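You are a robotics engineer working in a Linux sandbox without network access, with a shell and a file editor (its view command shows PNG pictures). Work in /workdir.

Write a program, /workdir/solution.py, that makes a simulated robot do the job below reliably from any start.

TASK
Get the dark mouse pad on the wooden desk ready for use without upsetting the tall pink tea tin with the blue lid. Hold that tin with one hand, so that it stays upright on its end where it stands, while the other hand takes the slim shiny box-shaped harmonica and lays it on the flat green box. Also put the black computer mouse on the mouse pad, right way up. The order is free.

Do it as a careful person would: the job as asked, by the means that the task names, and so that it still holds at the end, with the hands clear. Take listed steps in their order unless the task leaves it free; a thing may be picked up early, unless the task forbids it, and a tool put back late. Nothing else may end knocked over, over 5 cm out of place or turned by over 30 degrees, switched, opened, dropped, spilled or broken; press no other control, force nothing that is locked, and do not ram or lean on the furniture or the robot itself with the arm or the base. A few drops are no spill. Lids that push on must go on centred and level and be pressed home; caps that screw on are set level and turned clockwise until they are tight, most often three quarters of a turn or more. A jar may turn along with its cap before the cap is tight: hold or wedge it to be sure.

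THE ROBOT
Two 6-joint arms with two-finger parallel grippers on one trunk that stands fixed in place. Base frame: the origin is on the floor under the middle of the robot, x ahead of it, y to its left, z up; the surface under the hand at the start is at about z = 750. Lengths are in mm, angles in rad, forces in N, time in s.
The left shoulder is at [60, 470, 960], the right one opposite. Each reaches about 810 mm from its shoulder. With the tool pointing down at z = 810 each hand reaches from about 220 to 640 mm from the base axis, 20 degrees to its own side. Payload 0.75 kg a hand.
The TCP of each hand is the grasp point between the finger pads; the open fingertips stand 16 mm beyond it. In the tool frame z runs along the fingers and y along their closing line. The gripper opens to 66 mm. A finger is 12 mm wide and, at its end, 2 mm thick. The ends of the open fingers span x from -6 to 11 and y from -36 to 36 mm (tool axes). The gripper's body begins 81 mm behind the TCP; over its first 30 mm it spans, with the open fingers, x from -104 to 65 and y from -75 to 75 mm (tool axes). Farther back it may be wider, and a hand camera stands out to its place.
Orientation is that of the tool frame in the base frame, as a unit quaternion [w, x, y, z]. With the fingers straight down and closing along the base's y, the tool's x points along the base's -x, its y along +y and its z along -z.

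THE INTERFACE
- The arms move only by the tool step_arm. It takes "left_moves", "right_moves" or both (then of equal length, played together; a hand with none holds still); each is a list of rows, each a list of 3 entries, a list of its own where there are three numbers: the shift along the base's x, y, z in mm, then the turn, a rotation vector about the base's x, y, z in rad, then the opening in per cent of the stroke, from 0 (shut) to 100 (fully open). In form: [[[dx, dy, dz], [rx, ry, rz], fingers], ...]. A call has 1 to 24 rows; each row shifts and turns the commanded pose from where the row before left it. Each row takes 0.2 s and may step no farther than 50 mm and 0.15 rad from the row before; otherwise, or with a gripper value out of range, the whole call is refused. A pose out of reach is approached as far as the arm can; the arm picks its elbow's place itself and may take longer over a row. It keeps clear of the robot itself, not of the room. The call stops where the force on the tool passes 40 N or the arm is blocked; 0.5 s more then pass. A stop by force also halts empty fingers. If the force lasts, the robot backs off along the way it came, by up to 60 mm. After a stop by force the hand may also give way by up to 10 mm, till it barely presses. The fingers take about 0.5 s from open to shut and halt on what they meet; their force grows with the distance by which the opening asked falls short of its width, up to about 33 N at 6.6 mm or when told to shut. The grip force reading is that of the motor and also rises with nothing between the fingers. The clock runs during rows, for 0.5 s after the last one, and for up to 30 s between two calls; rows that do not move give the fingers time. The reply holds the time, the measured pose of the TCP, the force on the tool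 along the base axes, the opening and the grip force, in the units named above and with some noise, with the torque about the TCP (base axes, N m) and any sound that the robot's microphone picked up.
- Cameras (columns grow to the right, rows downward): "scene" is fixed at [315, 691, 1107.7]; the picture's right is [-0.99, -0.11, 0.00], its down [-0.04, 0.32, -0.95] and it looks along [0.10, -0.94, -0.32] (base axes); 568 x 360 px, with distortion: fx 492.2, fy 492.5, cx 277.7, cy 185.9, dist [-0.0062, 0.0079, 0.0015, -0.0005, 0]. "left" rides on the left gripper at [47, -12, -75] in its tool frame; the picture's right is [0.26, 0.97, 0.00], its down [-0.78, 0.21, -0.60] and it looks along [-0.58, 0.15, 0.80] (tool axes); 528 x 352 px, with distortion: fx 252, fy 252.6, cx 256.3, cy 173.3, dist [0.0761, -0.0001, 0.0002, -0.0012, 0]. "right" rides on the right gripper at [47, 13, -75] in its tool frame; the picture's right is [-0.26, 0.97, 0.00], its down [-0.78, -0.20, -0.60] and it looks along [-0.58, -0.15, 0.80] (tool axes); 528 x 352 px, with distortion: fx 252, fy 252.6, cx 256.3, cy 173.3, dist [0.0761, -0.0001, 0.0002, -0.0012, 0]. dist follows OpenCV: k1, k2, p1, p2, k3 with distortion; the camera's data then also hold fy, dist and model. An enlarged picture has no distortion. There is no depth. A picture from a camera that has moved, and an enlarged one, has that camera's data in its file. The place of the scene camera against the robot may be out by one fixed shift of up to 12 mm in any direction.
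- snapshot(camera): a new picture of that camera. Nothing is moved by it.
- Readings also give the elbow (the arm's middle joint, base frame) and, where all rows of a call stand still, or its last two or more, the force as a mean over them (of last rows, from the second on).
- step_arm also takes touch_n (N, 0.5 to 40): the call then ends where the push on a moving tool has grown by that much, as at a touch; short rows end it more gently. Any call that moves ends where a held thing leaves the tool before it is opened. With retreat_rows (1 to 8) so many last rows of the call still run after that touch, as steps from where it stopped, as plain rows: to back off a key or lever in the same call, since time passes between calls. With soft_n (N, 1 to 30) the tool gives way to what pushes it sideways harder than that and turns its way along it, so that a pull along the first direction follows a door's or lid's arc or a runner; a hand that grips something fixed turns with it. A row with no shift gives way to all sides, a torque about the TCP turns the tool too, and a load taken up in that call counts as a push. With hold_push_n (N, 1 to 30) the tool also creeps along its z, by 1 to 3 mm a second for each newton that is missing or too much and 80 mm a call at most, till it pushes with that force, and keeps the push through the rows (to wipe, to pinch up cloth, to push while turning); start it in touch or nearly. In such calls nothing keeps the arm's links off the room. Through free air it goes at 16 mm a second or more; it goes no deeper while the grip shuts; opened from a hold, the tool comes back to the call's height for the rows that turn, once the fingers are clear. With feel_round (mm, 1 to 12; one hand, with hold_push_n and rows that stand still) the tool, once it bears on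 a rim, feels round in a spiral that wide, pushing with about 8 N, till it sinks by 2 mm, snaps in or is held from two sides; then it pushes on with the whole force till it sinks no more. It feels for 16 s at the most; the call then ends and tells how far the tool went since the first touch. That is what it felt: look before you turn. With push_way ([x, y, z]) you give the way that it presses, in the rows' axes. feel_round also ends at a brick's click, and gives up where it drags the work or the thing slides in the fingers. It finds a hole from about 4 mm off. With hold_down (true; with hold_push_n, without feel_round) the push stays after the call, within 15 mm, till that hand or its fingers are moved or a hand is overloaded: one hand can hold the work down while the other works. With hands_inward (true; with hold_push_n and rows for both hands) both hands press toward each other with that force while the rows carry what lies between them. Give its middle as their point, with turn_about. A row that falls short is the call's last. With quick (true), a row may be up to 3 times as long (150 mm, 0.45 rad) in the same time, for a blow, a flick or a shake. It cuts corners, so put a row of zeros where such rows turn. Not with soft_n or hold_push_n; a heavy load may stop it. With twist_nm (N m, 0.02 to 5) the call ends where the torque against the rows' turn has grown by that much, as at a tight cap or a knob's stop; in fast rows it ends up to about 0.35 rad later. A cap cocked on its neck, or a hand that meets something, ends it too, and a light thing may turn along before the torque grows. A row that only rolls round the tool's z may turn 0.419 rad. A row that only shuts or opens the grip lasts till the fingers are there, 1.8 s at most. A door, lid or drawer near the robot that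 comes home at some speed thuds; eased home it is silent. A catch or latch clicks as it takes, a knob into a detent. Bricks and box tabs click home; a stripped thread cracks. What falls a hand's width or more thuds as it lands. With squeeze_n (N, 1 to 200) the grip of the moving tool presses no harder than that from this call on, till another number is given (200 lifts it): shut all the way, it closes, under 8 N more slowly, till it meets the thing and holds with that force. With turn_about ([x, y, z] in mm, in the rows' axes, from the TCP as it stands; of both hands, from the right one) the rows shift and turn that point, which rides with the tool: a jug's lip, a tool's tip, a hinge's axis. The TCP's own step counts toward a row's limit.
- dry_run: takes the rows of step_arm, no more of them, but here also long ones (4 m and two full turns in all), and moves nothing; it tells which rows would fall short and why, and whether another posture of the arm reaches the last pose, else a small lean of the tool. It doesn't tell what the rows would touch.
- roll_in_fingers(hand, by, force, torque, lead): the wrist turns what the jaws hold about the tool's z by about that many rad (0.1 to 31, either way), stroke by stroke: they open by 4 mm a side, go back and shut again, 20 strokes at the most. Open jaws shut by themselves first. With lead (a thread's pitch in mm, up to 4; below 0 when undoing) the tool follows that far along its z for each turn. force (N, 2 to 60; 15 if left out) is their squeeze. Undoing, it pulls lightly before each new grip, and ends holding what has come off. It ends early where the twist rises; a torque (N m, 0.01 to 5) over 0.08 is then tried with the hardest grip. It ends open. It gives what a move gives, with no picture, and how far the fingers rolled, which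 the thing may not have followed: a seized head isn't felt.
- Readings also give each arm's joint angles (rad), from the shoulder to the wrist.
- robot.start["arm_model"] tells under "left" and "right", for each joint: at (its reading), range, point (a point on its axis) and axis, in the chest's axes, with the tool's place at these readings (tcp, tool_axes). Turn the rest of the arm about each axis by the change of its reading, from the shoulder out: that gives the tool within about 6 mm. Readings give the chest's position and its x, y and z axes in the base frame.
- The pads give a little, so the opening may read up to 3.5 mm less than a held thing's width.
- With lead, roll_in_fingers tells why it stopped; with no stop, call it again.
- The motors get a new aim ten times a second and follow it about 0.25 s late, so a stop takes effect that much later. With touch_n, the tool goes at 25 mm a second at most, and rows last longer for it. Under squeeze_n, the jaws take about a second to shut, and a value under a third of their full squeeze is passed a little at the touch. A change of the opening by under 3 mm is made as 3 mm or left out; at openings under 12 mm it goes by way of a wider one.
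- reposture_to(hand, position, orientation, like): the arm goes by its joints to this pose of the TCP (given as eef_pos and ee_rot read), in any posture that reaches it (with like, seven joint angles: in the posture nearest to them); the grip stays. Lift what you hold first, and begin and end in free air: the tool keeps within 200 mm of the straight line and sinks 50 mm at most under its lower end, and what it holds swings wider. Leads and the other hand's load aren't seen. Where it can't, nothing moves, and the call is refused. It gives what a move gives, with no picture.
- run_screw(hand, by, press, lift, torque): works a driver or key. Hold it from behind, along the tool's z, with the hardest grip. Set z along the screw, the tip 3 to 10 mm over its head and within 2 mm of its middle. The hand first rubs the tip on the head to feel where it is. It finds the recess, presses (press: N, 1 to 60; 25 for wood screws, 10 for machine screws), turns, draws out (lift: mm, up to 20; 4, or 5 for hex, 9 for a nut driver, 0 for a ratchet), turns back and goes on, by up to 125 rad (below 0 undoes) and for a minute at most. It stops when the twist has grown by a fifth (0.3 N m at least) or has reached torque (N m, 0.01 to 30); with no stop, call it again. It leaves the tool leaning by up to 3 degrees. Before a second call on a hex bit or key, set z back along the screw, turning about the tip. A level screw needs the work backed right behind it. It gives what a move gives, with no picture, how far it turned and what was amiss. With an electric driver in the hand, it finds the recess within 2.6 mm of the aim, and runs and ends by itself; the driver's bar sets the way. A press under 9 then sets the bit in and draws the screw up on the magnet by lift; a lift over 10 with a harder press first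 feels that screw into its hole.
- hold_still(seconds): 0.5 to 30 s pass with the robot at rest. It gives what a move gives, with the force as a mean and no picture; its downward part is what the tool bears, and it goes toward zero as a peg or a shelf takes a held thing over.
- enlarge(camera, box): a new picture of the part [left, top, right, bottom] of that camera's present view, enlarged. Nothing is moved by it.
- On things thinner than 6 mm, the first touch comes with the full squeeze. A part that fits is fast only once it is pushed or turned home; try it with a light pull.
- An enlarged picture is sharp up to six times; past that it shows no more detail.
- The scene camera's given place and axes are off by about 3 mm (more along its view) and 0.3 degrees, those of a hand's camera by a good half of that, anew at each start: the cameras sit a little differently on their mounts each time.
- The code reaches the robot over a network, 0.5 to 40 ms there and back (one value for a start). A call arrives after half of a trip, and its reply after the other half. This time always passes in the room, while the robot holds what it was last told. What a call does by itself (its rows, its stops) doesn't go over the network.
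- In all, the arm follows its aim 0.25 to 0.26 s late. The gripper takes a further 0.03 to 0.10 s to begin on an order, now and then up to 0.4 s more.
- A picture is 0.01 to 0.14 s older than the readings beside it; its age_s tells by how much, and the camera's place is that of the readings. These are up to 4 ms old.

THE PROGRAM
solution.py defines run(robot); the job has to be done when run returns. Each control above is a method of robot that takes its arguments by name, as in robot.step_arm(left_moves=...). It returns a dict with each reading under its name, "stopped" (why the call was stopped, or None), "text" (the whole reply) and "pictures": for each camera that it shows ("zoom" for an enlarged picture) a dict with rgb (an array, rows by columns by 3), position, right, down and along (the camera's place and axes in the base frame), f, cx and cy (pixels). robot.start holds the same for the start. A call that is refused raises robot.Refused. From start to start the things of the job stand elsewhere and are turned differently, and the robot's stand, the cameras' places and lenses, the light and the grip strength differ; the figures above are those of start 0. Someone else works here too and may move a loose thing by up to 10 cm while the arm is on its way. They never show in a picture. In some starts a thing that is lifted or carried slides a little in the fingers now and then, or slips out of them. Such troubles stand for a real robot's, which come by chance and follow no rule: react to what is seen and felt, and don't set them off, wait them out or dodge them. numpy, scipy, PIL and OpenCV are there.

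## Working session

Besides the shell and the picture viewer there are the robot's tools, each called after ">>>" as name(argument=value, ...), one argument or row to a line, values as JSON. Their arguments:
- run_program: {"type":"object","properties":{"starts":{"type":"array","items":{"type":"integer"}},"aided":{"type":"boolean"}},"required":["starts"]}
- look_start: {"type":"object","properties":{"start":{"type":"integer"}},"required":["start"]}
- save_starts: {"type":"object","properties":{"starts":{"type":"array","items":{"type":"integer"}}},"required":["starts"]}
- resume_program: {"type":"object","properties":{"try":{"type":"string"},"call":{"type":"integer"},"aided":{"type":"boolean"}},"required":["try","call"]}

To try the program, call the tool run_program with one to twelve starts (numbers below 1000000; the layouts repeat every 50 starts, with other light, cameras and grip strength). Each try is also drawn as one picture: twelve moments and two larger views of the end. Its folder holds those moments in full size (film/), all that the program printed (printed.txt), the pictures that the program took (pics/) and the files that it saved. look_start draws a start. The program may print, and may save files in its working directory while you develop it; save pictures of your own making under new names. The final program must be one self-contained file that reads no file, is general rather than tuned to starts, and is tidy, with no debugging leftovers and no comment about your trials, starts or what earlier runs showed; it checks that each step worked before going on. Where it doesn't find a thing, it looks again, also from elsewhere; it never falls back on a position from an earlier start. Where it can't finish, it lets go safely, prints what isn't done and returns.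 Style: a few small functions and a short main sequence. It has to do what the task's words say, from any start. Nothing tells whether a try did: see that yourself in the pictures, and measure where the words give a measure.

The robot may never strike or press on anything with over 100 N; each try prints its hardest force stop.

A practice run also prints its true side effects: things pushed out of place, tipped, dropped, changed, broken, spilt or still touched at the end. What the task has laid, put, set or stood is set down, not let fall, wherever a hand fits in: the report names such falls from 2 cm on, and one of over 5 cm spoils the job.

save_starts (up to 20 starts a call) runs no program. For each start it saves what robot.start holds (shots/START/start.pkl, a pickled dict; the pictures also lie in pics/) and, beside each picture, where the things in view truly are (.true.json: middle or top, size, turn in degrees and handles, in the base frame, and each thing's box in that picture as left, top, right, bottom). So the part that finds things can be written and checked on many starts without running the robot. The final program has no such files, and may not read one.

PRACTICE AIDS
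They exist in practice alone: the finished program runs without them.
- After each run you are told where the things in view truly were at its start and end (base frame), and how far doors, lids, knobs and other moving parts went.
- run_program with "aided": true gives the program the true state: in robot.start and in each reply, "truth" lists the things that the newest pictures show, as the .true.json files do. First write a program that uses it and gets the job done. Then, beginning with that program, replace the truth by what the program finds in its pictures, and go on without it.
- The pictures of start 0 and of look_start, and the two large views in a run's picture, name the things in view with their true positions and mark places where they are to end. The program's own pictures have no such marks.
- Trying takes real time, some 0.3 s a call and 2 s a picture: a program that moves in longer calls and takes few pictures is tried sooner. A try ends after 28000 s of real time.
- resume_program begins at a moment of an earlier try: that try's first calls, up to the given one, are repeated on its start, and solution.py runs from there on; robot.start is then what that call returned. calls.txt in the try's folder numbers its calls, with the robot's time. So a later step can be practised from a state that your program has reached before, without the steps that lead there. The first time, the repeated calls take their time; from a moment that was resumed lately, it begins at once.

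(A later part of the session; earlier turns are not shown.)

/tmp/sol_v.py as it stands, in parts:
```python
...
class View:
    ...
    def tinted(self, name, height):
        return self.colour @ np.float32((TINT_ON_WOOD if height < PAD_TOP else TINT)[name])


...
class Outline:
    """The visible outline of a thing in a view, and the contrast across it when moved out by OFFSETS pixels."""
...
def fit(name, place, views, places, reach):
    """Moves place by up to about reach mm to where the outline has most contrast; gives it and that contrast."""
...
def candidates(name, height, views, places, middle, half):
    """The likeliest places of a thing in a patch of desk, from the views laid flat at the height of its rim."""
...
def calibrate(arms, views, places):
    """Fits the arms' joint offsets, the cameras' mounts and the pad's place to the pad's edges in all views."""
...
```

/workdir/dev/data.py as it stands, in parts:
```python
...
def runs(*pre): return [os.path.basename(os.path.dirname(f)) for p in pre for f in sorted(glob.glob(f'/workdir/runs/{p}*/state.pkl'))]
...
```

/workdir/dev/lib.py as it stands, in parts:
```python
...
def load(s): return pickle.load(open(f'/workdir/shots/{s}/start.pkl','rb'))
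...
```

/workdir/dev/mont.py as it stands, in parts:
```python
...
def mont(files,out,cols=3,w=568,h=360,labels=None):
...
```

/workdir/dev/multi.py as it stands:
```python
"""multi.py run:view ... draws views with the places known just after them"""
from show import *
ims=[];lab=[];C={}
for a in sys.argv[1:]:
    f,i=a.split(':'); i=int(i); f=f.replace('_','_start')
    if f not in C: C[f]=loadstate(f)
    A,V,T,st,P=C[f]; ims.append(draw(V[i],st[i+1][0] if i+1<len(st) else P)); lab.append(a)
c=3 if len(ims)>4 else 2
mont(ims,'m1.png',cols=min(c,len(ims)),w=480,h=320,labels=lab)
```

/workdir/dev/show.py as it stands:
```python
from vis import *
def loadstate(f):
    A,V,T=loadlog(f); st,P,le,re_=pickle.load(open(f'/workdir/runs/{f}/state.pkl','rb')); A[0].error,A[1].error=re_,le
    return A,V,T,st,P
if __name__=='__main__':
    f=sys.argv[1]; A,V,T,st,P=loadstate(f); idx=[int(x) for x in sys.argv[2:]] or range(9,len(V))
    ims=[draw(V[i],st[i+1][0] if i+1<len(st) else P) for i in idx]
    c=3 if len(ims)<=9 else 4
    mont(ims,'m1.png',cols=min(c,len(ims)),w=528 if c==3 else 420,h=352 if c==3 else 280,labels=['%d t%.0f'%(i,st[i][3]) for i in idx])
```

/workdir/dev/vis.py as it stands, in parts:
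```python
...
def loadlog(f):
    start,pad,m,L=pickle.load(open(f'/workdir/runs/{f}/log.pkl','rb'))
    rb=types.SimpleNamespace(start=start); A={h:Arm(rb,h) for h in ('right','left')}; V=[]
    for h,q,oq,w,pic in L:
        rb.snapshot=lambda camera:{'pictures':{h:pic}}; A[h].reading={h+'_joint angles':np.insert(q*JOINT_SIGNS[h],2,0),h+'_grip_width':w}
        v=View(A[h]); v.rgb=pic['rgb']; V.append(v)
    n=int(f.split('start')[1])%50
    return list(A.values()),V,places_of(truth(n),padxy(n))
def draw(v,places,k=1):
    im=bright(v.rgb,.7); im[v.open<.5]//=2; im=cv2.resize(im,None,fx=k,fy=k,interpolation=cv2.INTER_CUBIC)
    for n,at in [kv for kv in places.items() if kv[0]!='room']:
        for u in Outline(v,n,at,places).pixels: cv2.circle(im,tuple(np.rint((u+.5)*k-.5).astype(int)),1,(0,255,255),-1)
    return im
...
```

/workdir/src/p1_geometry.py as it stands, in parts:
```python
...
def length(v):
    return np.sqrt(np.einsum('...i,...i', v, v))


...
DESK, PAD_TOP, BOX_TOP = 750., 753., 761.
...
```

>>> run_program(
  starts=[20,30,35,36,38,39],
  aided=true,
)

```text
start 20: the program ran to its end; ended at 430 s after 152 calls; force stops 0; side effects: none; picture: runs/026_start20/film.png
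truly, at the start (base frame, mm): tea tin middle [561.0, 175.0, 809.0], turned 63.0 degrees; harmonica middle [569.0, 28.0, 763.0], turned 130.0 degrees; green string box middle [391.0, -159.0, 755.0], turned -144.0 degrees; wireless mouse middle [622.0, -150.0, 769.0], turned 177.0 degrees; mouse pad top [555.0, 91.0, 753.0], turned -90.0 degrees; foam windscreen middle [344.0, 292.0, 981.0], turned 136.0 degrees; microphone middle [337.0, 287.0, 949.0], turned to -0.0 degrees (shut -25.0, open 25.0); microphone mute button middle [307.0, 275.0, 925.0], slid to -0.0 (shut 0.0, open 2.0); microphone plug middle [319.0, 273.0, 866.0], turned -90.0 degrees; microphone cable middle [345.0, 296.0, 868.0]; computer glass door middle [542.0, -257.0, 958.0], turned to 0.0 degrees (shut 0.0, open 42.0); toy robot middle [413.0, -281.0, 820.0], turned -140.0 degrees; boom head middle [389.0, 347.0, 903.0], turned to -0.0 degrees (shut -45.0, open 12.0); green string box flap middle [390.0, -158.0, 761.0], turned to -0.0 degrees (shut 0.0, open 150.0); lid middle [561.0, 175.0, 860.0], turned 63.0 degrees; upper case fan middle [455.0, -460.0, 986.0], turned to 0.0 degrees (shut 0.0, open 360.0)
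truly, at the end (base frame, mm): tea tin middle [559.0, 170.0, 809.0], turned 63.0 degrees; harmonica middle [387.0, -166.0, 772.0], turned -104.0 degrees; green string box middle [391.0, -159.0, 755.0], turned -144.0 degrees; wireless mouse middle [524.0, 23.0, 772.0], turned -64.0 degrees; mouse pad top [555.0, 89.0, 753.0], turned -90.0 degrees; foam windscreen middle [344.0, 292.0, 981.0], turned 136.0 degrees; microphone middle [337.0, 287.0, 949.0], turned to -0.0 degrees (shut -25.0, open 25.0); boom head middle [389.0, 347.0, 903.0], turned to -0.0 degrees (shut -45.0, open 12.0); boom upper arm middle [518.0, 480.0, 965.0], turned to 0.0 degrees (shut -12.0, open 45.0); microphone cable middle [345.0, 296.0, 868.0]; upper case fan middle [455.0, -460.0, 986.0], turned to 0.0 degrees (shut 0.0, open 360.0); boom upper link middle [533.0, 496.0, 945.0], turned to 0.0 degrees (shut -12.0, open 45.0); microphone plug middle [319.0, 273.0, 866.0], turned -90.0 degrees; toy robot middle [413.0, -281.0, 820.0], turned -140.0 degrees; lower case fan middle [455.0, -460.0, 864.0], turned to 0.0 degrees (shut 0.0, open 360.0); computer glass door middle [542.0, -257.0, 958.0], turned to 0.0 degrees (shut 0.0, open 42.0)
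truly, parts that move: microphone turns from -25 (shut) to 25 (open) degrees: -0 at the start, -0 to -0 on the way, -0 at the end; microphone mute button slides from 0 (shut) to 2 (open) mm: -0 at the start, -0 to -0 on the way, -0 at the end; computer glass door turns from 0 (shut) to 42 (open) degrees: 0 at the start, 0 to 0 on the way, 0 at the end; boom head turns from -45 (shut) to 12 (open) degrees: -0 at the start, -0 to -0 on the way, -0 at the end; green string box flap turns from 0 (shut) to 150 (open) degrees: -0 at the start, -0 to -0 on the way, -0 at the end; upper case fan turns from 0 (shut) to 360 (open) degrees: 0 at the start, 0 to 0 on the way, 0 at the end; forward arrow key slides from 0 (shut) to 4 (open) mm: -0 at the start, -0 to -0 on the way, -0 at the end; boom upper arm turns from -12 (shut) to 45 (open) degrees: 0 at the start, 0 to 0 on the way, 0 at the end

start 30: the program ran to its end; ended at 384 s after 136 calls; force stops 0; side effects: none; picture: runs/026_start30/film.png
truly, at the start (base frame, mm): tea tin middle [490.0, 191.0, 809.0], turned 176.0 degrees; harmonica middle [408.0, 11.0, 763.0], turned 75.0 degrees; green string box middle [368.0, -149.0, 755.0], turned -173.0 degrees; wireless mouse middle [538.0, -169.0, 769.0], turned 100.0 degrees; mouse pad top [505.0, 91.0, 753.0], turned -90.0 degrees; foam windscreen middle [294.0, 292.0, 981.0], turned 136.0 degrees; microphone middle [287.0, 287.0, 949.0], turned to -0.0 degrees (shut -25.0, open 25.0); microphone mute button middle [257.0, 275.0, 925.0], slid to -0.0 (shut 0.0, open 2.0); microphone plug middle [269.0, 273.0, 866.0], turned -90.0 degrees; computer glass door middle [492.0, -257.0, 958.0], turned to 0.0 degrees (shut 0.0, open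 42.0); microphone cable middle [295.0, 296.0, 868.0]; toy robot middle [363.0, -281.0, 820.0], turned -140.0 degrees; boom head middle [339.0, 347.0, 903.0], turned to -0.0 degrees (shut -45.0, open 12.0); lid middle [490.0, 191.0, 860.0], turned 176.0 degrees; green string box flap middle [368.0, -148.0, 761.0], turned to -0.0 degrees (shut 0.0, open 150.0); second mouse button middle [506.0, -158.0, 773.0], slid to -0.0 (shut 0.0, open 1.0)
truly, at the end (base frame, mm): tea tin middle [489.0, 187.0, 809.0], turned 176.0 degrees; harmonica middle [364.0, -152.0, 772.0], turned -32.0 degrees; green string box middle [368.0, -149.0, 755.0], turned -173.0 degrees; wireless mouse middle [475.0, 62.0, 772.0], turned 94.0 degrees; mouse pad top [505.0, 90.0, 753.0], turned -90.0 degrees; foam windscreen middle [294.0, 292.0, 981.0], turned 136.0 degrees; boom upper arm middle [468.0, 480.0, 965.0], turned to 0.0 degrees (shut -12.0, open 45.0); microphone middle [287.0, 287.0, 949.0], turned to -0.0 degrees (shut -25.0, open 25.0); boom head middle [339.0, 347.0, 903.0], turned to -0.0 degrees (shut -45.0, open 12.0); boom upper link middle [483.0, 496.0, 945.0], turned to 0.0 degrees (shut -12.0, open 45.0); microphone cable middle [295.0, 296.0, 868.0]; microphone plug middle [269.0, 273.0, 866.0], turned -90.0 degrees; toy robot middle [363.0, -281.0, 820.0], turned -140.0 degrees; computer glass door middle [492.0, -257.0, 958.0], turned to -0.0 degrees (shut 0.0, open 42.0); lower case fan middle [405.0, -460.0, 864.0], turned to 0.0 degrees (shut 0.0, open 360.0); glass-sided computer middle [500.0, -390.0, 941.0], turned -90.0 degrees
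truly, parts that move: microphone turns from -25 (shut) to 25 (open) degrees: -0 at the start, -0 to -0 on the way, -0 at the end; microphone mute button slides from 0 (shut) to 2 (open) mm: -0 at the start, -0 to -0 on the way, -0 at the end; computer glass door turns from 0 (shut) to 42 (open) degrees: 0 at the start, 0 to 0 on the way, -0 at the end; boom head turns from -45 (shut) to 12 (open) degrees: -0 at the start, -0 to -0 on the way, -0 at the end; green string box flap turns from 0 (shut) to 150 (open) degrees: -0 at the start, -0 to -0 on the way, -0 at the end; second mouse button slides from 0 (shut) to 1 (open) mm: -0 at the start, -0 to -0 on the way, -0 at the end; forward arrow key slides from 0 (shut) to 4 (open) mm: -0 at the start, -0 to -0 on the way, -0 at the end; down arrow key slides from 0 (shut) to 4 (open) mm: -0 at the start, -0 to -0 on the way, -0 at the end

start 35: the program ran to its end; ended at 59 s after 24 calls; force stops 4, the hardest at 55 N; side effects: monitor was changed; monitor is still touched; picture: runs/026_start35/film.png
truly, at the start (base frame, mm): tea tin middle [496.0, 179.0, 809.0], turned -140.0 degrees; harmonica middle [384.0, 41.0, 763.0], turned -92.0 degrees; green string box middle [320.0, -180.0, 755.0], turned -173.0 degrees; wireless mouse middle [471.0, -172.0, 769.0], turned 113.0 degrees; mouse pad top [505.0, 91.0, 753.0], turned -90.0 degrees; foam windscreen middle [294.0, 292.0, 981.0], turned 136.0 degrees; microphone middle [287.0, 287.0, 949.0], turned to -0.0 degrees (shut -25.0, open 25.0); computer glass door middle [492.0, -257.0, 958.0], turned to 0.0 degrees (shut 0.0, open 42.0); microphone plug middle [269.0, 273.0, 866.0], turned -90.0 degrees; microphone cable middle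 [295.0, 296.0, 868.0]; boom head middle [339.0, 347.0, 903.0], turned to -0.0 degrees (shut -45.0, open 12.0); toy robot middle [363.0, -281.0, 820.0], turned -140.0 degrees; green string box flap middle [320.0, -179.0, 761.0], turned to -0.0 degrees (shut 0.0, open 150.0); lid middle [496.0, 179.0, 860.0], turned -140.0 degrees; second mouse button middle [437.0, -169.0, 773.0], slid to -0.0 (shut 0.0, open 1.0); scroll wheel middle [442.0, -185.0, 772.0], turned to 0.0 degrees (shut 0.0, open 360.0)
truly, at the end (base frame, mm): tea tin middle [496.0, 179.0, 809.0], turned -140.0 degrees; harmonica middle [384.0, 41.0, 763.0], turned -92.0 degrees; green string box middle [320.0, -180.0, 755.0], turned -173.0 degrees; wireless mouse middle [471.0, -172.0, 769.0], turned 113.0 degrees; mouse pad top [505.0, 91.0, 753.0], turned -90.0 degrees; furry clip microphone middle [517.0, 530.0, 1009.0], turned -90.0 degrees; boom upper arm middle [468.0, 480.0, 965.0], turned to 0.0 degrees (shut -12.0, open 45.0); monitor middle [681.0, 262.0, 1023.0], turned to -4.0 degrees (shut -4.0, open 4.0); boom upper link middle [483.0, 496.0, 945.0], turned to 0.0 degrees (shut -12.0, open 45.0); boom elbow middle [583.0, 605.0, 1004.0], turned to -0.0 degrees (shut -35.0, open 15.0); f eight key middle [586.0, 386.0, 788.0], slid to -0.0 (shut 0.0, open 4.0); f nine key middle [585.0, 362.0, 788.0], slid to -0.0 (shut 0.0, open 4.0); f seven key middle [587.0, 405.0, 788.0], slid to -0.0 (shut 0.0, open 4.0); nine key middle [563.0, 380.0, 786.0], slid to -0.0 (shut 0.0, open 4.0); eight key middle [564.0, 399.0, 786.0], slid to -0.0 (shut 0.0, open 4.0); zero key middle [562.0, 361.0, 786.0], slid to -0.0 (shut 0.0, open 4.0)
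truly, parts that move: microphone turns from -25 (shut) to 25 (open) degrees: -0 at the start, -0 to -0 on the way, -0 at the end; computer glass door turns from 0 (shut) to 42 (open) degrees: 0 at the start, 0 to 0 on the way, 0 at the end; boom head turns from -45 (shut) to 12 (open) degrees: -0 at the start, -0 to -0 on the way, -0 at the end; green string box flap turns from 0 (shut) to 150 (open) degrees: -0 at the start, -0 to -0 on the way, -0 at the end; second mouse button slides from 0 (shut) to 1 (open) mm: -0 at the start, -0 to -0 on the way, -0 at the end; scroll wheel turns from 0 (shut) to 360 (open) degrees: 0 at the start, 0 to 0 on the way, 0 at the end; forward arrow key slides from 0 (shut) to 4 (open) mm: -0 at the start, -0 to -0 on the way, -0 at the end; down arrow key slides from 0 (shut) to 4 (open) mm: -0 at the start, -0 to -0 on the way, -0 at the end
TROUBLE the left arm is blocked

start 36: the program ran to its end; ended at 311 s after 118 calls; force stops 0; side effects: none; picture: runs/026_start36/film.png
truly, at the start (base frame, mm): tea tin middle [440.0, 193.0, 809.0], turned 41.0 degrees; harmonica middle [444.0, 64.0, 763.0], turned 154.0 degrees; green string box middle [335.0, -110.0, 755.0], turned -162.0 degrees; wireless mouse middle [493.0, -140.0, 769.0], turned 73.0 degrees; foam windscreen middle [294.0, 342.0, 981.0], turned 136.0 degrees; lid middle [440.0, 193.0, 860.0], turned 41.0 degrees; microphone middle [287.0, 337.0, 949.0], turned to -0.0 degrees (shut -25.0, open 25.0); computer glass door middle [492.0, -207.0, 958.0], turned to 0.0 degrees (shut 0.0, open 42.0); toy robot middle [363.0, -231.0, 820.0], turned -140.0 degrees; microphone plug middle [269.0, 323.0, 866.0], turned -90.0 degrees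; green string box flap middle [335.0, -109.0, 761.0], turned to -0.0 degrees (shut 0.0, open 150.0); microphone cable middle [295.0, 346.0, 868.0]; boom head middle [339.0, 397.0, 903.0], turned to -0.0 degrees (shut -45.0, open 12.0); main mouse button middle [460.0, -146.0, 774.0], slid to -0.0 (shut 0.0, open 1.0); scroll wheel middle [462.0, -130.0, 772.0], turned to 0.0 degrees (shut 0.0, open 360.0); second mouse button middle [469.0, -116.0, 773.0], slid to -0.0 (shut 0.0, open 1.0)
truly, at the end (base frame, mm): tea tin middle [438.0, 189.0, 809.0], turned 42.0 degrees; harmonica middle [335.0, -108.0, 772.0], turned 60.0 degrees; green string box middle [335.0, -110.0, 755.0], turned -162.0 degrees; wireless mouse middle [477.0, 71.0, 772.0], turned 117.0 degrees; mouse pad top [504.0, 140.0, 753.0], turned -90.0 degrees; foam windscreen middle [294.0, 342.0, 981.0], turned 136.0 degrees; microphone middle [287.0, 337.0, 949.0], turned to -0.0 degrees (shut -25.0, open 25.0); boom head middle [339.0, 397.0, 903.0], turned to -0.0 degrees (shut -45.0, open 12.0); boom upper arm middle [468.0, 530.0, 965.0], turned to 0.0 degrees (shut -12.0, open 45.0); upper case fan middle [405.0, -410.0, 986.0], turned to 0.0 degrees (shut 0.0, open 360.0); microphone cable middle [295.0, 346.0, 868.0]; microphone plug middle [269.0, 323.0, 866.0], turned -90.0 degrees; furry clip microphone middle [517.0, 580.0, 1009.0], turned -90.0 degrees; boom upper link middle [483.0, 546.0, 945.0], turned to 0.0 degrees (shut -12.0, open 45.0); lower case fan middle [405.0, -410.0, 864.0], turned to 0.0 degrees (shut 0.0, open 360.0); toy robot middle [363.0, -231.0, 820.0], turned -140.0 degrees
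truly, parts that move: microphone turns from -25 (shut) to 25 (open) degrees: -0 at the start, -0 to -0 on the way, -0 at the end; computer glass door turns from 0 (shut) to 42 (open) degrees: 0 at the start, 0 to 0 on the way, 0 at the end; green string box flap turns from 0 (shut) to 150 (open) degrees: -0 at the start, -0 to -0 on the way, -0 at the end; boom head turns from -45 (shut) to 12 (open) degrees: -0 at the start, -0 to -0 on the way, -0 at the end; main mouse button slides from 0 (shut) to 1 (open) mm: -0 at the start, -0 to -0 on the way, -0 at the end; scroll wheel turns from 0 (shut) to 360 (open) degrees: 0 at the start, 0 to 0 on the way, 0 at the end; second mouse button slides from 0 (shut) to 1 (open) mm: -0 at the start, -0 to -0 on the way, -0 at the end; forward arrow key slides from 0 (shut) to 4 (open) mm: -0 at the start, -0 to -0 on the way, -0 at the end

start 38: the program ran to its end; ended at 449 s after 163 calls; force stops 0; side effects: none; picture: runs/026_start38/film.png
truly, at the start (base frame, mm): tea tin middle [468.0, 182.0, 809.0], turned 53.0 degrees; harmonica middle [551.0, -35.0, 763.0], turned 2.0 degrees; green string box middle [380.0, -184.0, 755.0], turned 97.0 degrees; wireless mouse middle [531.0, -141.0, 769.0], turned 125.0 degrees; mouse pad top [555.0, 91.0, 753.0], turned -90.0 degrees; microphone mute button middle [307.0, 275.0, 925.0], slid to -0.0 (shut 0.0, open 2.0); foam windscreen middle [344.0, 292.0, 981.0], turned 136.0 degrees; microphone middle [337.0, 287.0, 949.0], turned to -0.0 degrees (shut -25.0, open 25.0); microphone plug middle [319.0, 273.0, 866.0], turned -90.0 degrees; lid middle [468.0, 182.0, 860.0], turned 53.0 degrees; microphone cable middle [345.0, 296.0, 868.0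]; toy robot middle [413.0, -281.0, 820.0], turned -140.0 degrees; green string box flap middle [381.0, -184.0, 761.0], turned to -0.0 degrees (shut 0.0, open 150.0); boom head middle [389.0, 347.0, 903.0], turned to -0.0 degrees (shut -45.0, open 12.0); computer glass door middle [542.0, -257.0, 958.0], turned to 0.0 degrees (shut 0.0, open 42.0); second mouse button middle [497.0, -145.0, 773.0], slid to -0.0 (shut 0.0, open 1.0)
truly, at the end (base frame, mm): tea tin middle [464.0, 174.0, 809.0], turned 54.0 degrees; harmonica middle [382.0, -185.0, 772.0], turned -33.0 degrees; green string box middle [380.0, -184.0, 755.0], turned 97.0 degrees; wireless mouse middle [512.0, 22.0, 772.0], turned 115.0 degrees; mouse pad top [554.0, 88.0, 753.0], turned -89.0 degrees; foam windscreen middle [344.0, 292.0, 981.0], turned 136.0 degrees; microphone middle [337.0, 287.0, 949.0], turned to -0.0 degrees (shut -25.0, open 25.0); boom head middle [389.0, 347.0, 903.0], turned to -0.0 degrees (shut -45.0, open 12.0); boom upper arm middle [518.0, 480.0, 965.0], turned to 0.0 degrees (shut -12.0, open 45.0); microphone cable middle [345.0, 296.0, 868.0]; microphone plug middle [319.0, 273.0, 866.0], turned -90.0 degrees; upper case fan middle [455.0, -459.0, 986.0], turned to 0.0 degrees (shut 0.0, open 360.0); furry clip microphone middle [567.0, 530.0, 1009.0], turned -90.0 degrees; boom upper link middle [533.0, 496.0, 945.0], turned to 0.0 degrees (shut -12.0, open 45.0); toy robot middle [413.0, -281.0, 820.0], turned -140.0 degrees; lower case fan middle [455.0, -459.0, 864.0], turned to 0.0 degrees (shut 0.0, open 360.0)
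truly, parts that move: microphone mute button slides from 0 (shut) to 2 (open) mm: -0 at the start, -0 to -0 on the way, -0 at the end; microphone turns from -25 (shut) to 25 (open) degrees: -0 at the start, -0 to -0 on the way, -0 at the end; green string box flap turns from 0 (shut) to 150 (open) degrees: -0 at the start, -0 to -0 on the way, -0 at the end; boom head turns from -45 (shut) to 12 (open) degrees: -0 at the start, -0 to -0 on the way, -0 at the end; computer glass door turns from 0 (shut) to 42 (open) degrees: 0 at the start, 0 to 0 on the way, 0 at the end; second mouse button slides from 0 (shut) to 1 (open) mm: -0 at the start, -0 to -0 on the way, -0 at the end; down arrow key slides from 0 (shut) to 4 (open) mm: -0 at the start, -0 to -0 on the way, -0 at the end; back arrow key slides from 0 (shut) to 4 (open) mm: -0 at the start, -0 to -0 on the way, -0 at the end

start 39: the program ran to its end; ended at 336 s after 119 calls; force stops 0; side effects: none; picture: runs/026_start39/film.png
truly, at the start (base frame, mm): tea tin middle [521.0, 92.0, 809.0], turned -172.0 degrees; harmonica middle [397.0, -5.0, 763.0], turned 67.0 degrees; green string box middle [375.0, -150.0, 755.0], turned 11.0 degrees; wireless mouse middle [528.0, -183.0, 769.0], turned -61.0 degrees; computer glass door middle [492.0, -257.0, 958.0], turned to 0.0 degrees (shut 0.0, open 42.0); boom elbow middle [583.0, 605.0, 1004.0], turned to -0.0 degrees (shut -35.0, open 15.0); toy robot middle [363.0, -281.0, 820.0], turned -140.0 degrees; string winder head middle [445.0, 764.0, 757.0], turned to 0.0 degrees (shut 0.0, open 360.0); furry clip microphone middle [517.0, 530.0, 1009.0], turned -90.0 degrees; green string box flap middle [375.0, -151.0,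 761.0], turned to -0.0 degrees (shut 0.0, open 150.0); string winder middle [504.0, 752.0, 758.0], turned -28.0 degrees; boom lower link middle [649.0, 668.0, 902.0], turned to -0.0 degrees (shut -15.0, open 35.0); mobile phone middle [336.0, 730.0, 754.0], turned -78.0 degrees; guitar tuner middle [380.0, 870.0, 758.0], turned -98.0 degrees; boom lower arm middle [673.0, 693.0, 908.0], turned to -0.0 degrees (shut -15.0, open 35.0); boom upper link middle [483.0, 496.0, 945.0], turned to 0.0 degrees (shut -12.0, open 45.0)
truly, at the end (base frame, mm): tea tin middle [521.0, 86.0, 809.0], turned -172.0 degrees; harmonica middle [378.0, -151.0, 772.0], turned 56.0 degrees; green string box middle [375.0, -150.0, 755.0], turned 11.0 degrees; wireless mouse middle [463.0, -10.0, 772.0], turned -100.0 degrees; mouse pad top [505.0, 89.0, 753.0], turned -90.0 degrees; foam windscreen middle [294.0, 292.0, 981.0], turned 136.0 degrees; microphone middle [287.0, 287.0, 949.0], turned to -0.0 degrees (shut -25.0, open 25.0); boom head middle [339.0, 347.0, 903.0], turned to -0.0 degrees (shut -45.0, open 12.0); boom upper arm middle [468.0, 480.0, 965.0], turned to 0.0 degrees (shut -12.0, open 45.0); furry clip microphone middle [517.0, 530.0, 1009.0], turned -90.0 degrees; boom upper link middle [483.0, 496.0, 945.0], turned to 0.0 degrees (shut -12.0, open 45.0); upper case fan middle [405.0, -460.0, 986.0], turned to 0.0 degrees (shut 0.0, open 360.0); microphone cable middle [295.0, 296.0, 868.0]; microphone plug middle [269.0, 273.0, 866.0], turned -90.0 degrees; toy robot middle [363.0, -281.0, 820.0], turned -140.0 degrees; lower case fan middle [405.0, -460.0, 864.0], turned to 0.0 degrees (shut 0.0, open 360.0)
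truly, parts that move: computer glass door turns from 0 (shut) to 42 (open) degrees: 0 at the start, 0 to 0 on the way, -0 at the end; boom elbow turns from -35 (shut) to 15 (open) degrees: -0 at the start, -0 to -0 on the way, -0 at the end; string winder head turns from 0 (shut) to 360 (open) degrees: 0 at the start, 0 to 0 on the way, 0 at the end; green string box flap turns from 0 (shut) to 150 (open) degrees: -0 at the start, -0 to -0 on the way, -0 at the end; boom lower link turns from -15 (shut) to 35 (open) degrees: -0 at the start, -0 to -0 on the way, -0 at the end; boom lower arm turns from -15 (shut) to 35 (open) degrees: -0 at the start, -0 to -0 on the way, -0 at the end; boom upper link turns from -12 (shut) to 45 (open) degrees: 0 at the start, 0 to 0 on the way, 0 at the end; boom upper arm turns from -12 (shut) to 45 (open) degrees: 0 at the start, 0 to 0 on the way, 0 at the end
```

```bash
cd /workdir/dev; export OMP_NUM_THREADS=1 OPENBLAS_NUM_THREADS=1; cat ../runs/026_start35/notes.txt | cut -c1-220; python - <<'E'
from show import *
A,V,T,st,P=loadstate('026_start35')
for s in st: print(s[0].get('pad'),np.degrees(s[1][:6]).round(1))
print(T['pad'],P)
print(A[0].robot.start['left_eef_pos'],A[0].robot.start['right_eef_pos'])
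for s in pickle.load(open('../runs/026_start35/steps.pkl','rb')): print(s['side'],'%.0f'%s['t'],s['n'],s['after'][1].round(),s['after'][0][:,2])
E
python multi.py 026_35:0 026_35:1 026_35:2 026_35:3 026_35:4 026_35:5
```

```text
[1] search tin [648.   231.04 753.     1.44] 0.10 [0.0, 0.1, 0.07]
[6] search tin [587.62 103.84 750.     1.1 ] 0.24 [0.0, 0.24, 0.15, 0.22, 0.1]
[6] STOP left 56.10 stopped in row 5 (left hand): the force on the tool passed its limit at 40 N (the readings are from  [15.9 -2.1  7.6] [-0.08  0.46  0.98 -0.2   1.55 -0.06]
[6] STOP left 57.10 stopped in row 3 (left hand): the force on the tool passed its limit at 40 N (the readings are from  [21.2 -1.8  9.4] [-0.09  0.47  0.96 -0.2   1.56 -0.09]
[6] STOP left 58.20 stopped in row 4 (left hand): the force on the tool passed its limit at 41 N (the readings are from  [17.6 -0.8  7.7] [-0.09  0.48  0.95 -0.2   1.55 -0.11]
[6] STOP left 59.30 stopped in row 3 (left hand): the force on the tool passed its limit at 55 N (the readings are from  [-9.6  1.4  6.5] [-0.1   0.5   0.93 -0.18  1.57 -0.15]
None [0. 0. 0. 0. 0. 0.]
[654.11 333.55 750.     0.  ] [ 0.   0.4  0.3 -0.1  0.4 -0.2]
[716.76 299.95 750.     0.02] [-6.5 -1.5 -0.9  3.9  2.3 -1.4]
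[768.85 248.7  750.     0.03] [-11.1  -1.1  -0.7   2.9   2.   -2.1]
[735.17 293.39 750.     0.02] [-8.2  1.  -4.1  3.8  2.9 -2.1]
[738.59 283.67 750.     0.02] [-8.5  1.2 -4.   2.9  3.1 -2.1]
[505.    91.   750.     0.01] {'room': array([720.8 , 294.66, 750.  ,   0.02]), 'pad': array([720.8 , 294.66, 750.  ,   0.02])}
[316.2, 160.6, 1069.3] [321.6, -147.5, 1020.5]
right 3 12 [ 257.  -99. 1084.] [ 0.3   0.17 -0.94]
left 11 34 [ 230.  504. 1090.] [ 0.16  0.02 -0.99]
right 18 29 [407. 137. 948.] [ 0.49  0.56 -0.66]
right 22 14 [442.  54. 930.] [ 0.47  0.27 -0.84]
right 28 25 [484. 122. 887.] [ 0.63  0.52 -0.58]
right 32 13 [469. 120. 979.] [ 0.61  0.57 -0.55]
right 36 15 [479.  71. 925.] [ 0.77  0.22 -0.6 ]
right 49 52 [ 149. -304. 1074.] [ 0.09  0.01 -1.  ]
left 56 31 [ 568.  390. 1048.] [ 0.13 -0.21 -0.97]
left 57 5 [ 572.  386. 1048.] [ 0.13 -0.21 -0.97]
left 58 5 [ 574.  384. 1044.] [ 0.13 -0.21 -0.97]
left 59 5 [ 574.  383. 1044.] [ 0.12 -0.19 -0.97]
```

View /workdir/runs/026_start35/film.png

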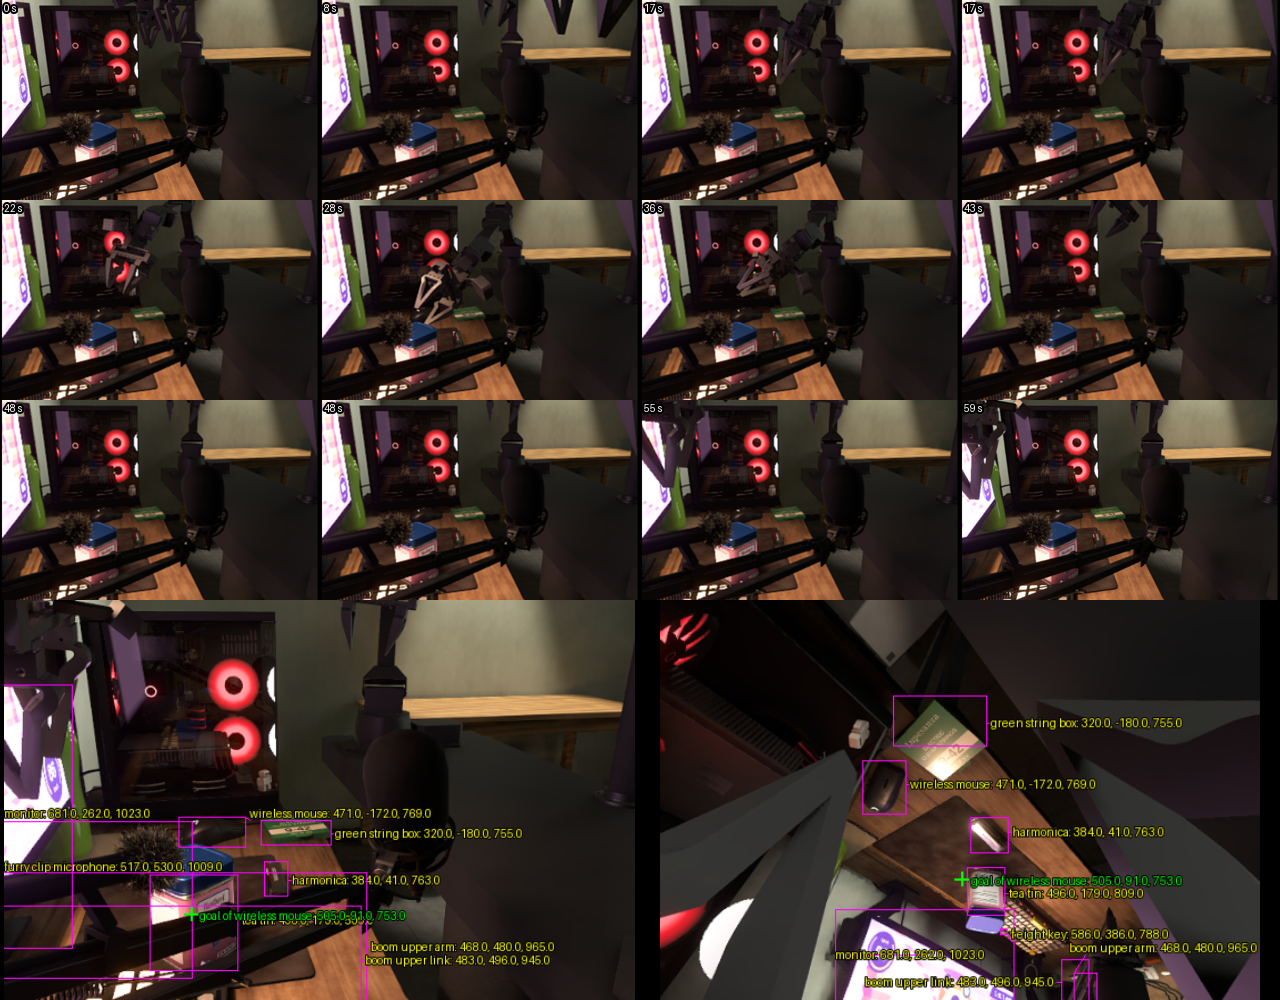

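```bash
cd /workdir/dev; export OMP_NUM_THREADS=1 OPENBLAS_NUM_THREADS=1; cat > pb.py <<'E'
"""finding the pad in the first view"""
from data import *
ims=[];seen=set()
for f in runs('019','02')[::-1]:
    n=f.split('start')[1]
    if n in seen: continue
    seen.add(n); A,V,T=loadlog(f)
    F=[(*fit('pad',at,V[:1],{},25),) for at in candidates('pad',DESK,V[:1],{},(520,80),(170,260))]
    F=[(length(p[:2]-T['pad'][:2]),q,Outline(V[0],'pad',p,{}).share,p) for p,q in F]
    print(n,T['pad'][:2],' | '.join('%3.0f q %.2f s %.2f'%x[:3] for x in F),(F[0][3]-T['pad'])[:2].round())
    if n in sys.argv[1:]: ims+=[draw(V[0],{'pad':max(F,key=lambda x:x[1])[3]}),cv2.cvtColor(np.uint8(np.clip(128+80*(V[0].tinted('pad',0)-np.median(V[0].tinted('pad',0))),0,255)),cv2.COLOR_GRAY2BGR)]
if ims: mont(ims,'m1.png',cols=2,w=528,h=352)
E
python pb.py 35 36
```

```text
39 [505.  91.]  17 q 0.67 s 0.86 | 175 q 0.52 s 0.86 | 103 q 0.43 s 0.70 |  57 q 0.42 s 0.77 [  6. -16.]
38 [555.  91.]  12 q 0.75 s 0.72 | 107 q 0.50 s 0.84 |  63 q 0.64 s 0.61 | 152 q 0.53 s 0.87 [-10.   6.]
36 [505. 141.]   8 q 0.81 s 0.80 |  37 q 0.49 s 0.83 | 126 q 0.44 s 0.75 |  24 q 0.51 s 0.77 [-7. -3.]
35 [505.  91.]  61 q 0.51 s 0.66 | 192 q 0.49 s 0.76 | 179 q 0.45 s 0.81 | 294 q 0.64 s 0.50 [-56. -26.]
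30 [505.  91.]  18 q 0.77 s 0.83 | 120 q 0.39 s 0.91 |  30 q 0.47 s 0.86 | 120 q 0.35 s 0.80 [-16.   8.]
20 [555.  91.]  15 q 0.58 s 0.80 |  91 q 0.38 s 0.85 | 105 q 0.31 s 0.89 | 195 q 0.31 s 0.89 [-15.   3.]
29 [505.  91.]  15 q 0.52 s 0.85 | 121 q 0.39 s 0.85 |  67 q 0.32 s 0.77 | 100 q 0.31 s 0.88 [-13.  -7.]
28 [505.  91.]  16 q 0.59 s 0.86 | 131 q 0.34 s 0.89 | 153 q 0.35 s 0.85 | 101 q 0.33 s 0.88 [ -3. -16.]
23 [505.  91.]  10 q 0.60 s 0.85 | 131 q 0.45 s 0.90 | 140 q 0.39 s 0.89 | 185 q 0.41 s 0.83 [ 5. -9.]
17 [505.  91.]   6 q 0.71 s 0.84 | 120 q 0.39 s 0.91 |  55 q 0.39 s 0.90 |  73 q 0.45 s 0.76 [3. 5.]
34 [505. 141.]   8 q 0.72 s 0.79 | 169 q 0.37 s 0.83 |  59 q 0.42 s 0.86 |  90 q 0.38 s 0.89 [ 8. -3.]
27 [505.  91.]  82 q 0.50 s 0.69 | 195 q 0.28 s 0.82 |  42 q 0.52 s 0.76 |  68 q 0.35 s 0.90 [74. 34.]
11 [505.  91.]  25 q 0.53 s 0.86 | 159 q 0.27 s 0.86 |  60 q 0.24 s 0.72 | 146 q 0.26 s 0.69 [-20. -14.]
0 [555.  41.]  15 q 0.72 s 0.84 | 149 q 0.47 s 0.87 |  63 q 0.55 s 0.85 |  11 q 0.62 s 0.83 [  4. -14.]
7 [505.  91.]  23 q 0.60 s 0.81 | 143 q 0.49 s 0.92 |  68 q 0.32 s 0.90 | 197 q 0.33 s 0.86 [16. 16.]
18 [505. 191.]  23 q 0.85 s 0.72 | 180 q 0.38 s 0.81 | 135 q 0.44 s 0.88 | 174 q 0.53 s 0.87 [ 17. -15.]
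1 [505.  91.]   6 q 0.72 s 0.83 |  90 q 0.45 s 0.89 | 163 q 0.49 s 0.92 | 158 q 0.34 s 0.86 [-5. -2.]
5 [505.  91.]  34 q 0.73 s 0.87 | 156 q 0.41 s 0.92 |  42 q 0.56 s 0.88 |  11 q 0.50 s 0.85 [  7. -33.]
13 [555.  91.]  20 q 0.48 s 0.73 |  21 q 0.48 s 0.73 |  89 q 0.32 s 0.81 |  39 q 0.31 s 0.81 [18.  9.]
12 [555.  91.]  13 q 0.76 s 0.77 | 128 q 0.52 s 0.88 | 223 q 0.48 s 0.88 |  56 q 0.50 s 0.83 [ 8. -9.]
4 [505. 141.]  18 q 0.71 s 0.78 | 112 q 0.44 s 0.91 | 173 q 0.30 s 0.85 |  50 q 0.47 s 0.83 [18. -5.]
3 [505.  91.]   6 q 0.60 s 0.85 | 132 q 0.33 s 0.89 | 123 q 0.32 s 0.85 |  47 q 0.35 s 0.89 [-3. -5.]
6 [555.  91.]  22 q 0.50 s 0.69 | 141 q 0.43 s 0.87 |  91 q 0.32 s 0.81 | 193 q 0.25 s 0.85 [ 5. 21.]
```

View /workdir/dev/m1.png

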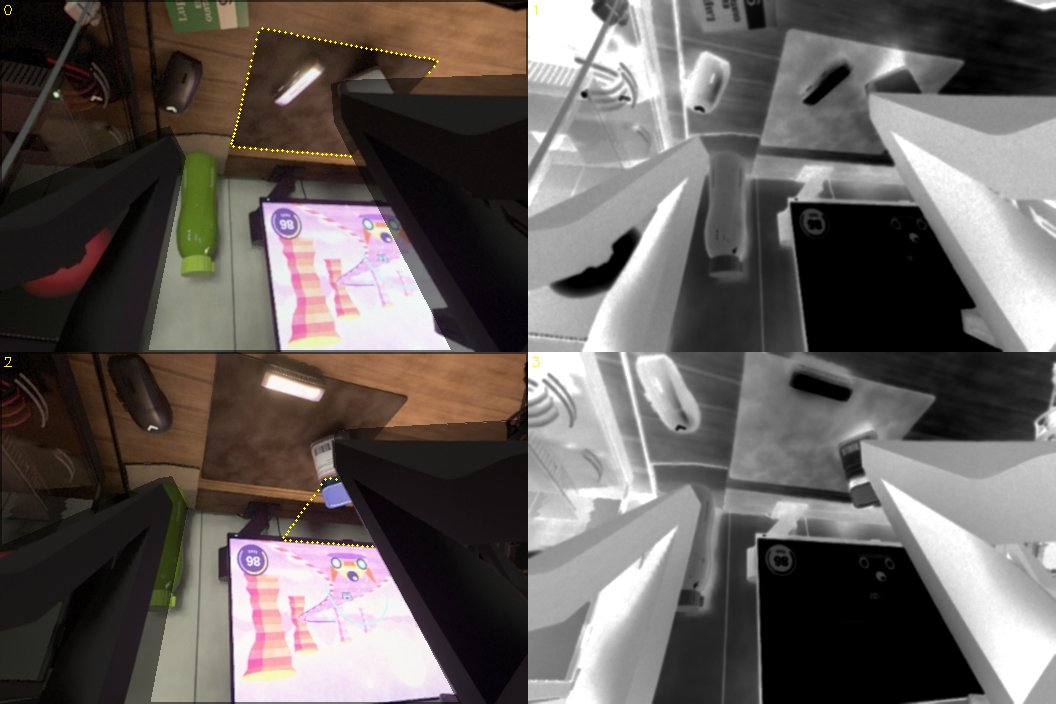

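```bash
cd /workdir/dev; export OMP_NUM_THREADS=1 OPENBLAS_NUM_THREADS=1; cat > pb.py <<'E'
"""finding the pad in the first view"""
from data import *
seen=set(); K=int(sys.argv[1])
for f in runs(*sys.argv[2:])[::-1]:
    n=f.split('start')[1]
    if n in seen: continue
    seen.add(n); A,V,T=loadlog(f); o=[]; t=time.time()
    for at in candidates('pad',DESK,V[:K],{},(530,110),(130,190)):
        for a in A: a.error=np.zeros(12)
        P={'pad':at}
        for k in range(K): calibrate(A,V[:k+1],P)
        calibrate(A,V[:K],P)
        p,q=fit('pad',P['pad'],V[:K],P,2); o.append((length(p[:2]-T['pad'][:2]),q,np.mean([Outline(v,'pad',p,{}).share for v in V[:K]]),length(A[0].error[:6]/.05)))
    print(n,' | '.join('%3.0f q %.2f s %.2f e %.1f'%x for x in o),'%.1f'%(time.time()-t))
E
python pb.py 1 019 02
```

```text
39   7 q 0.73 s 0.86 e 0.2 | 117 q 0.43 s 0.71 e 0.3 | 158 q 0.56 s 0.86 e 0.4 |   7 q 0.73 s 0.86 e 0.3 0.7
38  11 q 0.84 s 0.73 e 0.6 | 139 q 0.60 s 0.83 e 0.9 |  40 q 0.66 s 0.61 e 0.8 | 140 q 0.60 s 0.84 e 0.9 0.7
36   9 q 0.88 s 0.80 e 0.3 |  10 q 0.88 s 0.80 e 0.3 |   8 q 0.88 s 0.80 e 0.3 | 115 q 0.54 s 0.75 e 0.5 0.5
35  50 q 0.55 s 0.71 e 0.5 |  29 q 0.44 s 0.80 e 0.9 |  32 q 0.43 s 0.80 e 0.8 | 209 q 0.38 s 0.95 e 1.1 0.6
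30  16 q 0.84 s 0.83 e 0.8 | 138 q 0.48 s 0.93 e 0.8 |  15 q 0.84 s 0.83 e 0.8 | 121 q 0.45 s 0.80 e 0.7 0.6
20  14 q 0.81 s 0.78 e 0.9 | 113 q 0.56 s 0.87 e 1.1 | 140 q 0.28 s 0.93 e 0.7 | 139 q 0.46 s 0.92 e 0.8 0.7
29  13 q 0.75 s 0.85 e 0.5 | 124 q 0.47 s 0.85 e 0.1 |  72 q 0.44 s 0.78 e 0.4 | 241 q 0.36 s 0.93 e 2.7 0.6
28  15 q 0.72 s 0.86 e 0.5 | 120 q 0.41 s 0.88 e 0.6 | 163 q 0.63 s 0.82 e 0.7 | 165 q 0.63 s 0.82 e 0.8 0.6
23   4 q 0.74 s 0.85 e 0.8 | 131 q 0.54 s 0.88 e 0.8 | 115 q 0.48 s 0.87 e 0.7 | 213 q 0.45 s 0.82 e 0.9 0.6
17   1 q 0.77 s 0.84 e 0.3 | 135 q 0.46 s 0.91 e 0.5 |   1 q 0.77 s 0.84 e 0.3 |   1 q 0.77 s 0.84 e 0.2 0.6
34   4 q 0.78 s 0.79 e 0.4 |   4 q 0.78 s 0.80 e 0.5 | 166 q 0.54 s 0.90 e 0.2 | 174 q 0.55 s 0.90 e 0.5 0.7
27   8 q 0.86 s 0.72 e 1.2 |   8 q 0.86 s 0.72 e 1.2 | 173 q 0.37 s 0.87 e 1.2 |  98 q 0.42 s 0.90 e 0.9 0.7
11  21 q 0.84 s 0.86 e 0.8 | 233 q 0.42 s 0.84 e 0.9 |  36 q 0.50 s 0.79 e 0.6 | 174 q 0.65 s 0.79 e 0.6 0.7
0  17 q 0.85 s 0.83 e 0.3 |   9 q 0.84 s 0.84 e 0.3 |  15 q 0.85 s 0.83 e 0.3 | 131 q 0.59 s 0.86 e 0.9 0.6
7   6 q 0.81 s 0.78 e 0.9 | 131 q 0.57 s 0.92 e 0.6 | 129 q 0.51 s 0.86 e 0.7 |   8 q 0.78 s 0.79 e 0.7 0.7
18  13 q 0.86 s 0.71 e 0.2 | 158 q 0.48 s 0.87 e 0.9 | 159 q 0.49 s 0.87 e 0.9 |  13 q 0.86 s 0.71 e 0.2 0.7
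1  14 q 0.76 s 0.84 e 1.0 |  12 q 0.77 s 0.84 e 1.0 | 160 q 0.54 s 0.91 e 0.8 | 190 q 0.43 s 0.88 e 0.6 0.6
5   8 q 0.83 s 0.89 e 0.7 | 157 q 0.43 s 0.92 e 0.1 | 163 q 0.62 s 0.87 e 0.8 |   8 q 0.83 s 0.89 e 0.7 0.7
13   6 q 0.75 s 0.71 e 0.5 |   6 q 0.75 s 0.71 e 0.5 | 142 q 0.48 s 0.79 e 0.9 |   6 q 0.75 s 0.71 e 0.5 0.6
12   6 q 0.85 s 0.76 e 0.3 | 118 q 0.59 s 0.87 e 0.7 |   5 q 0.85 s 0.76 e 0.3 |  59 q 0.54 s 0.65 e 0.4 0.6
4   2 q 0.76 s 0.77 e 0.3 | 128 q 0.50 s 0.90 e 0.5 |   3 q 0.77 s 0.76 e 0.3 | 160 q 0.55 s 0.90 e 0.5 0.6
3   9 q 0.77 s 0.85 e 0.5 | 153 q 0.62 s 0.83 e 0.4 | 120 q 0.35 s 0.87 e 0.6 |   9 q 0.77 s 0.85 e 0.5 0.6
6   9 q 0.71 s 0.69 e 0.7 | 234 q 0.38 s 0.87 e 1.0 | 146 q 0.54 s 0.86 e 0.7 |   9 q 0.71 s 0.69 e 0.7 0.6
```

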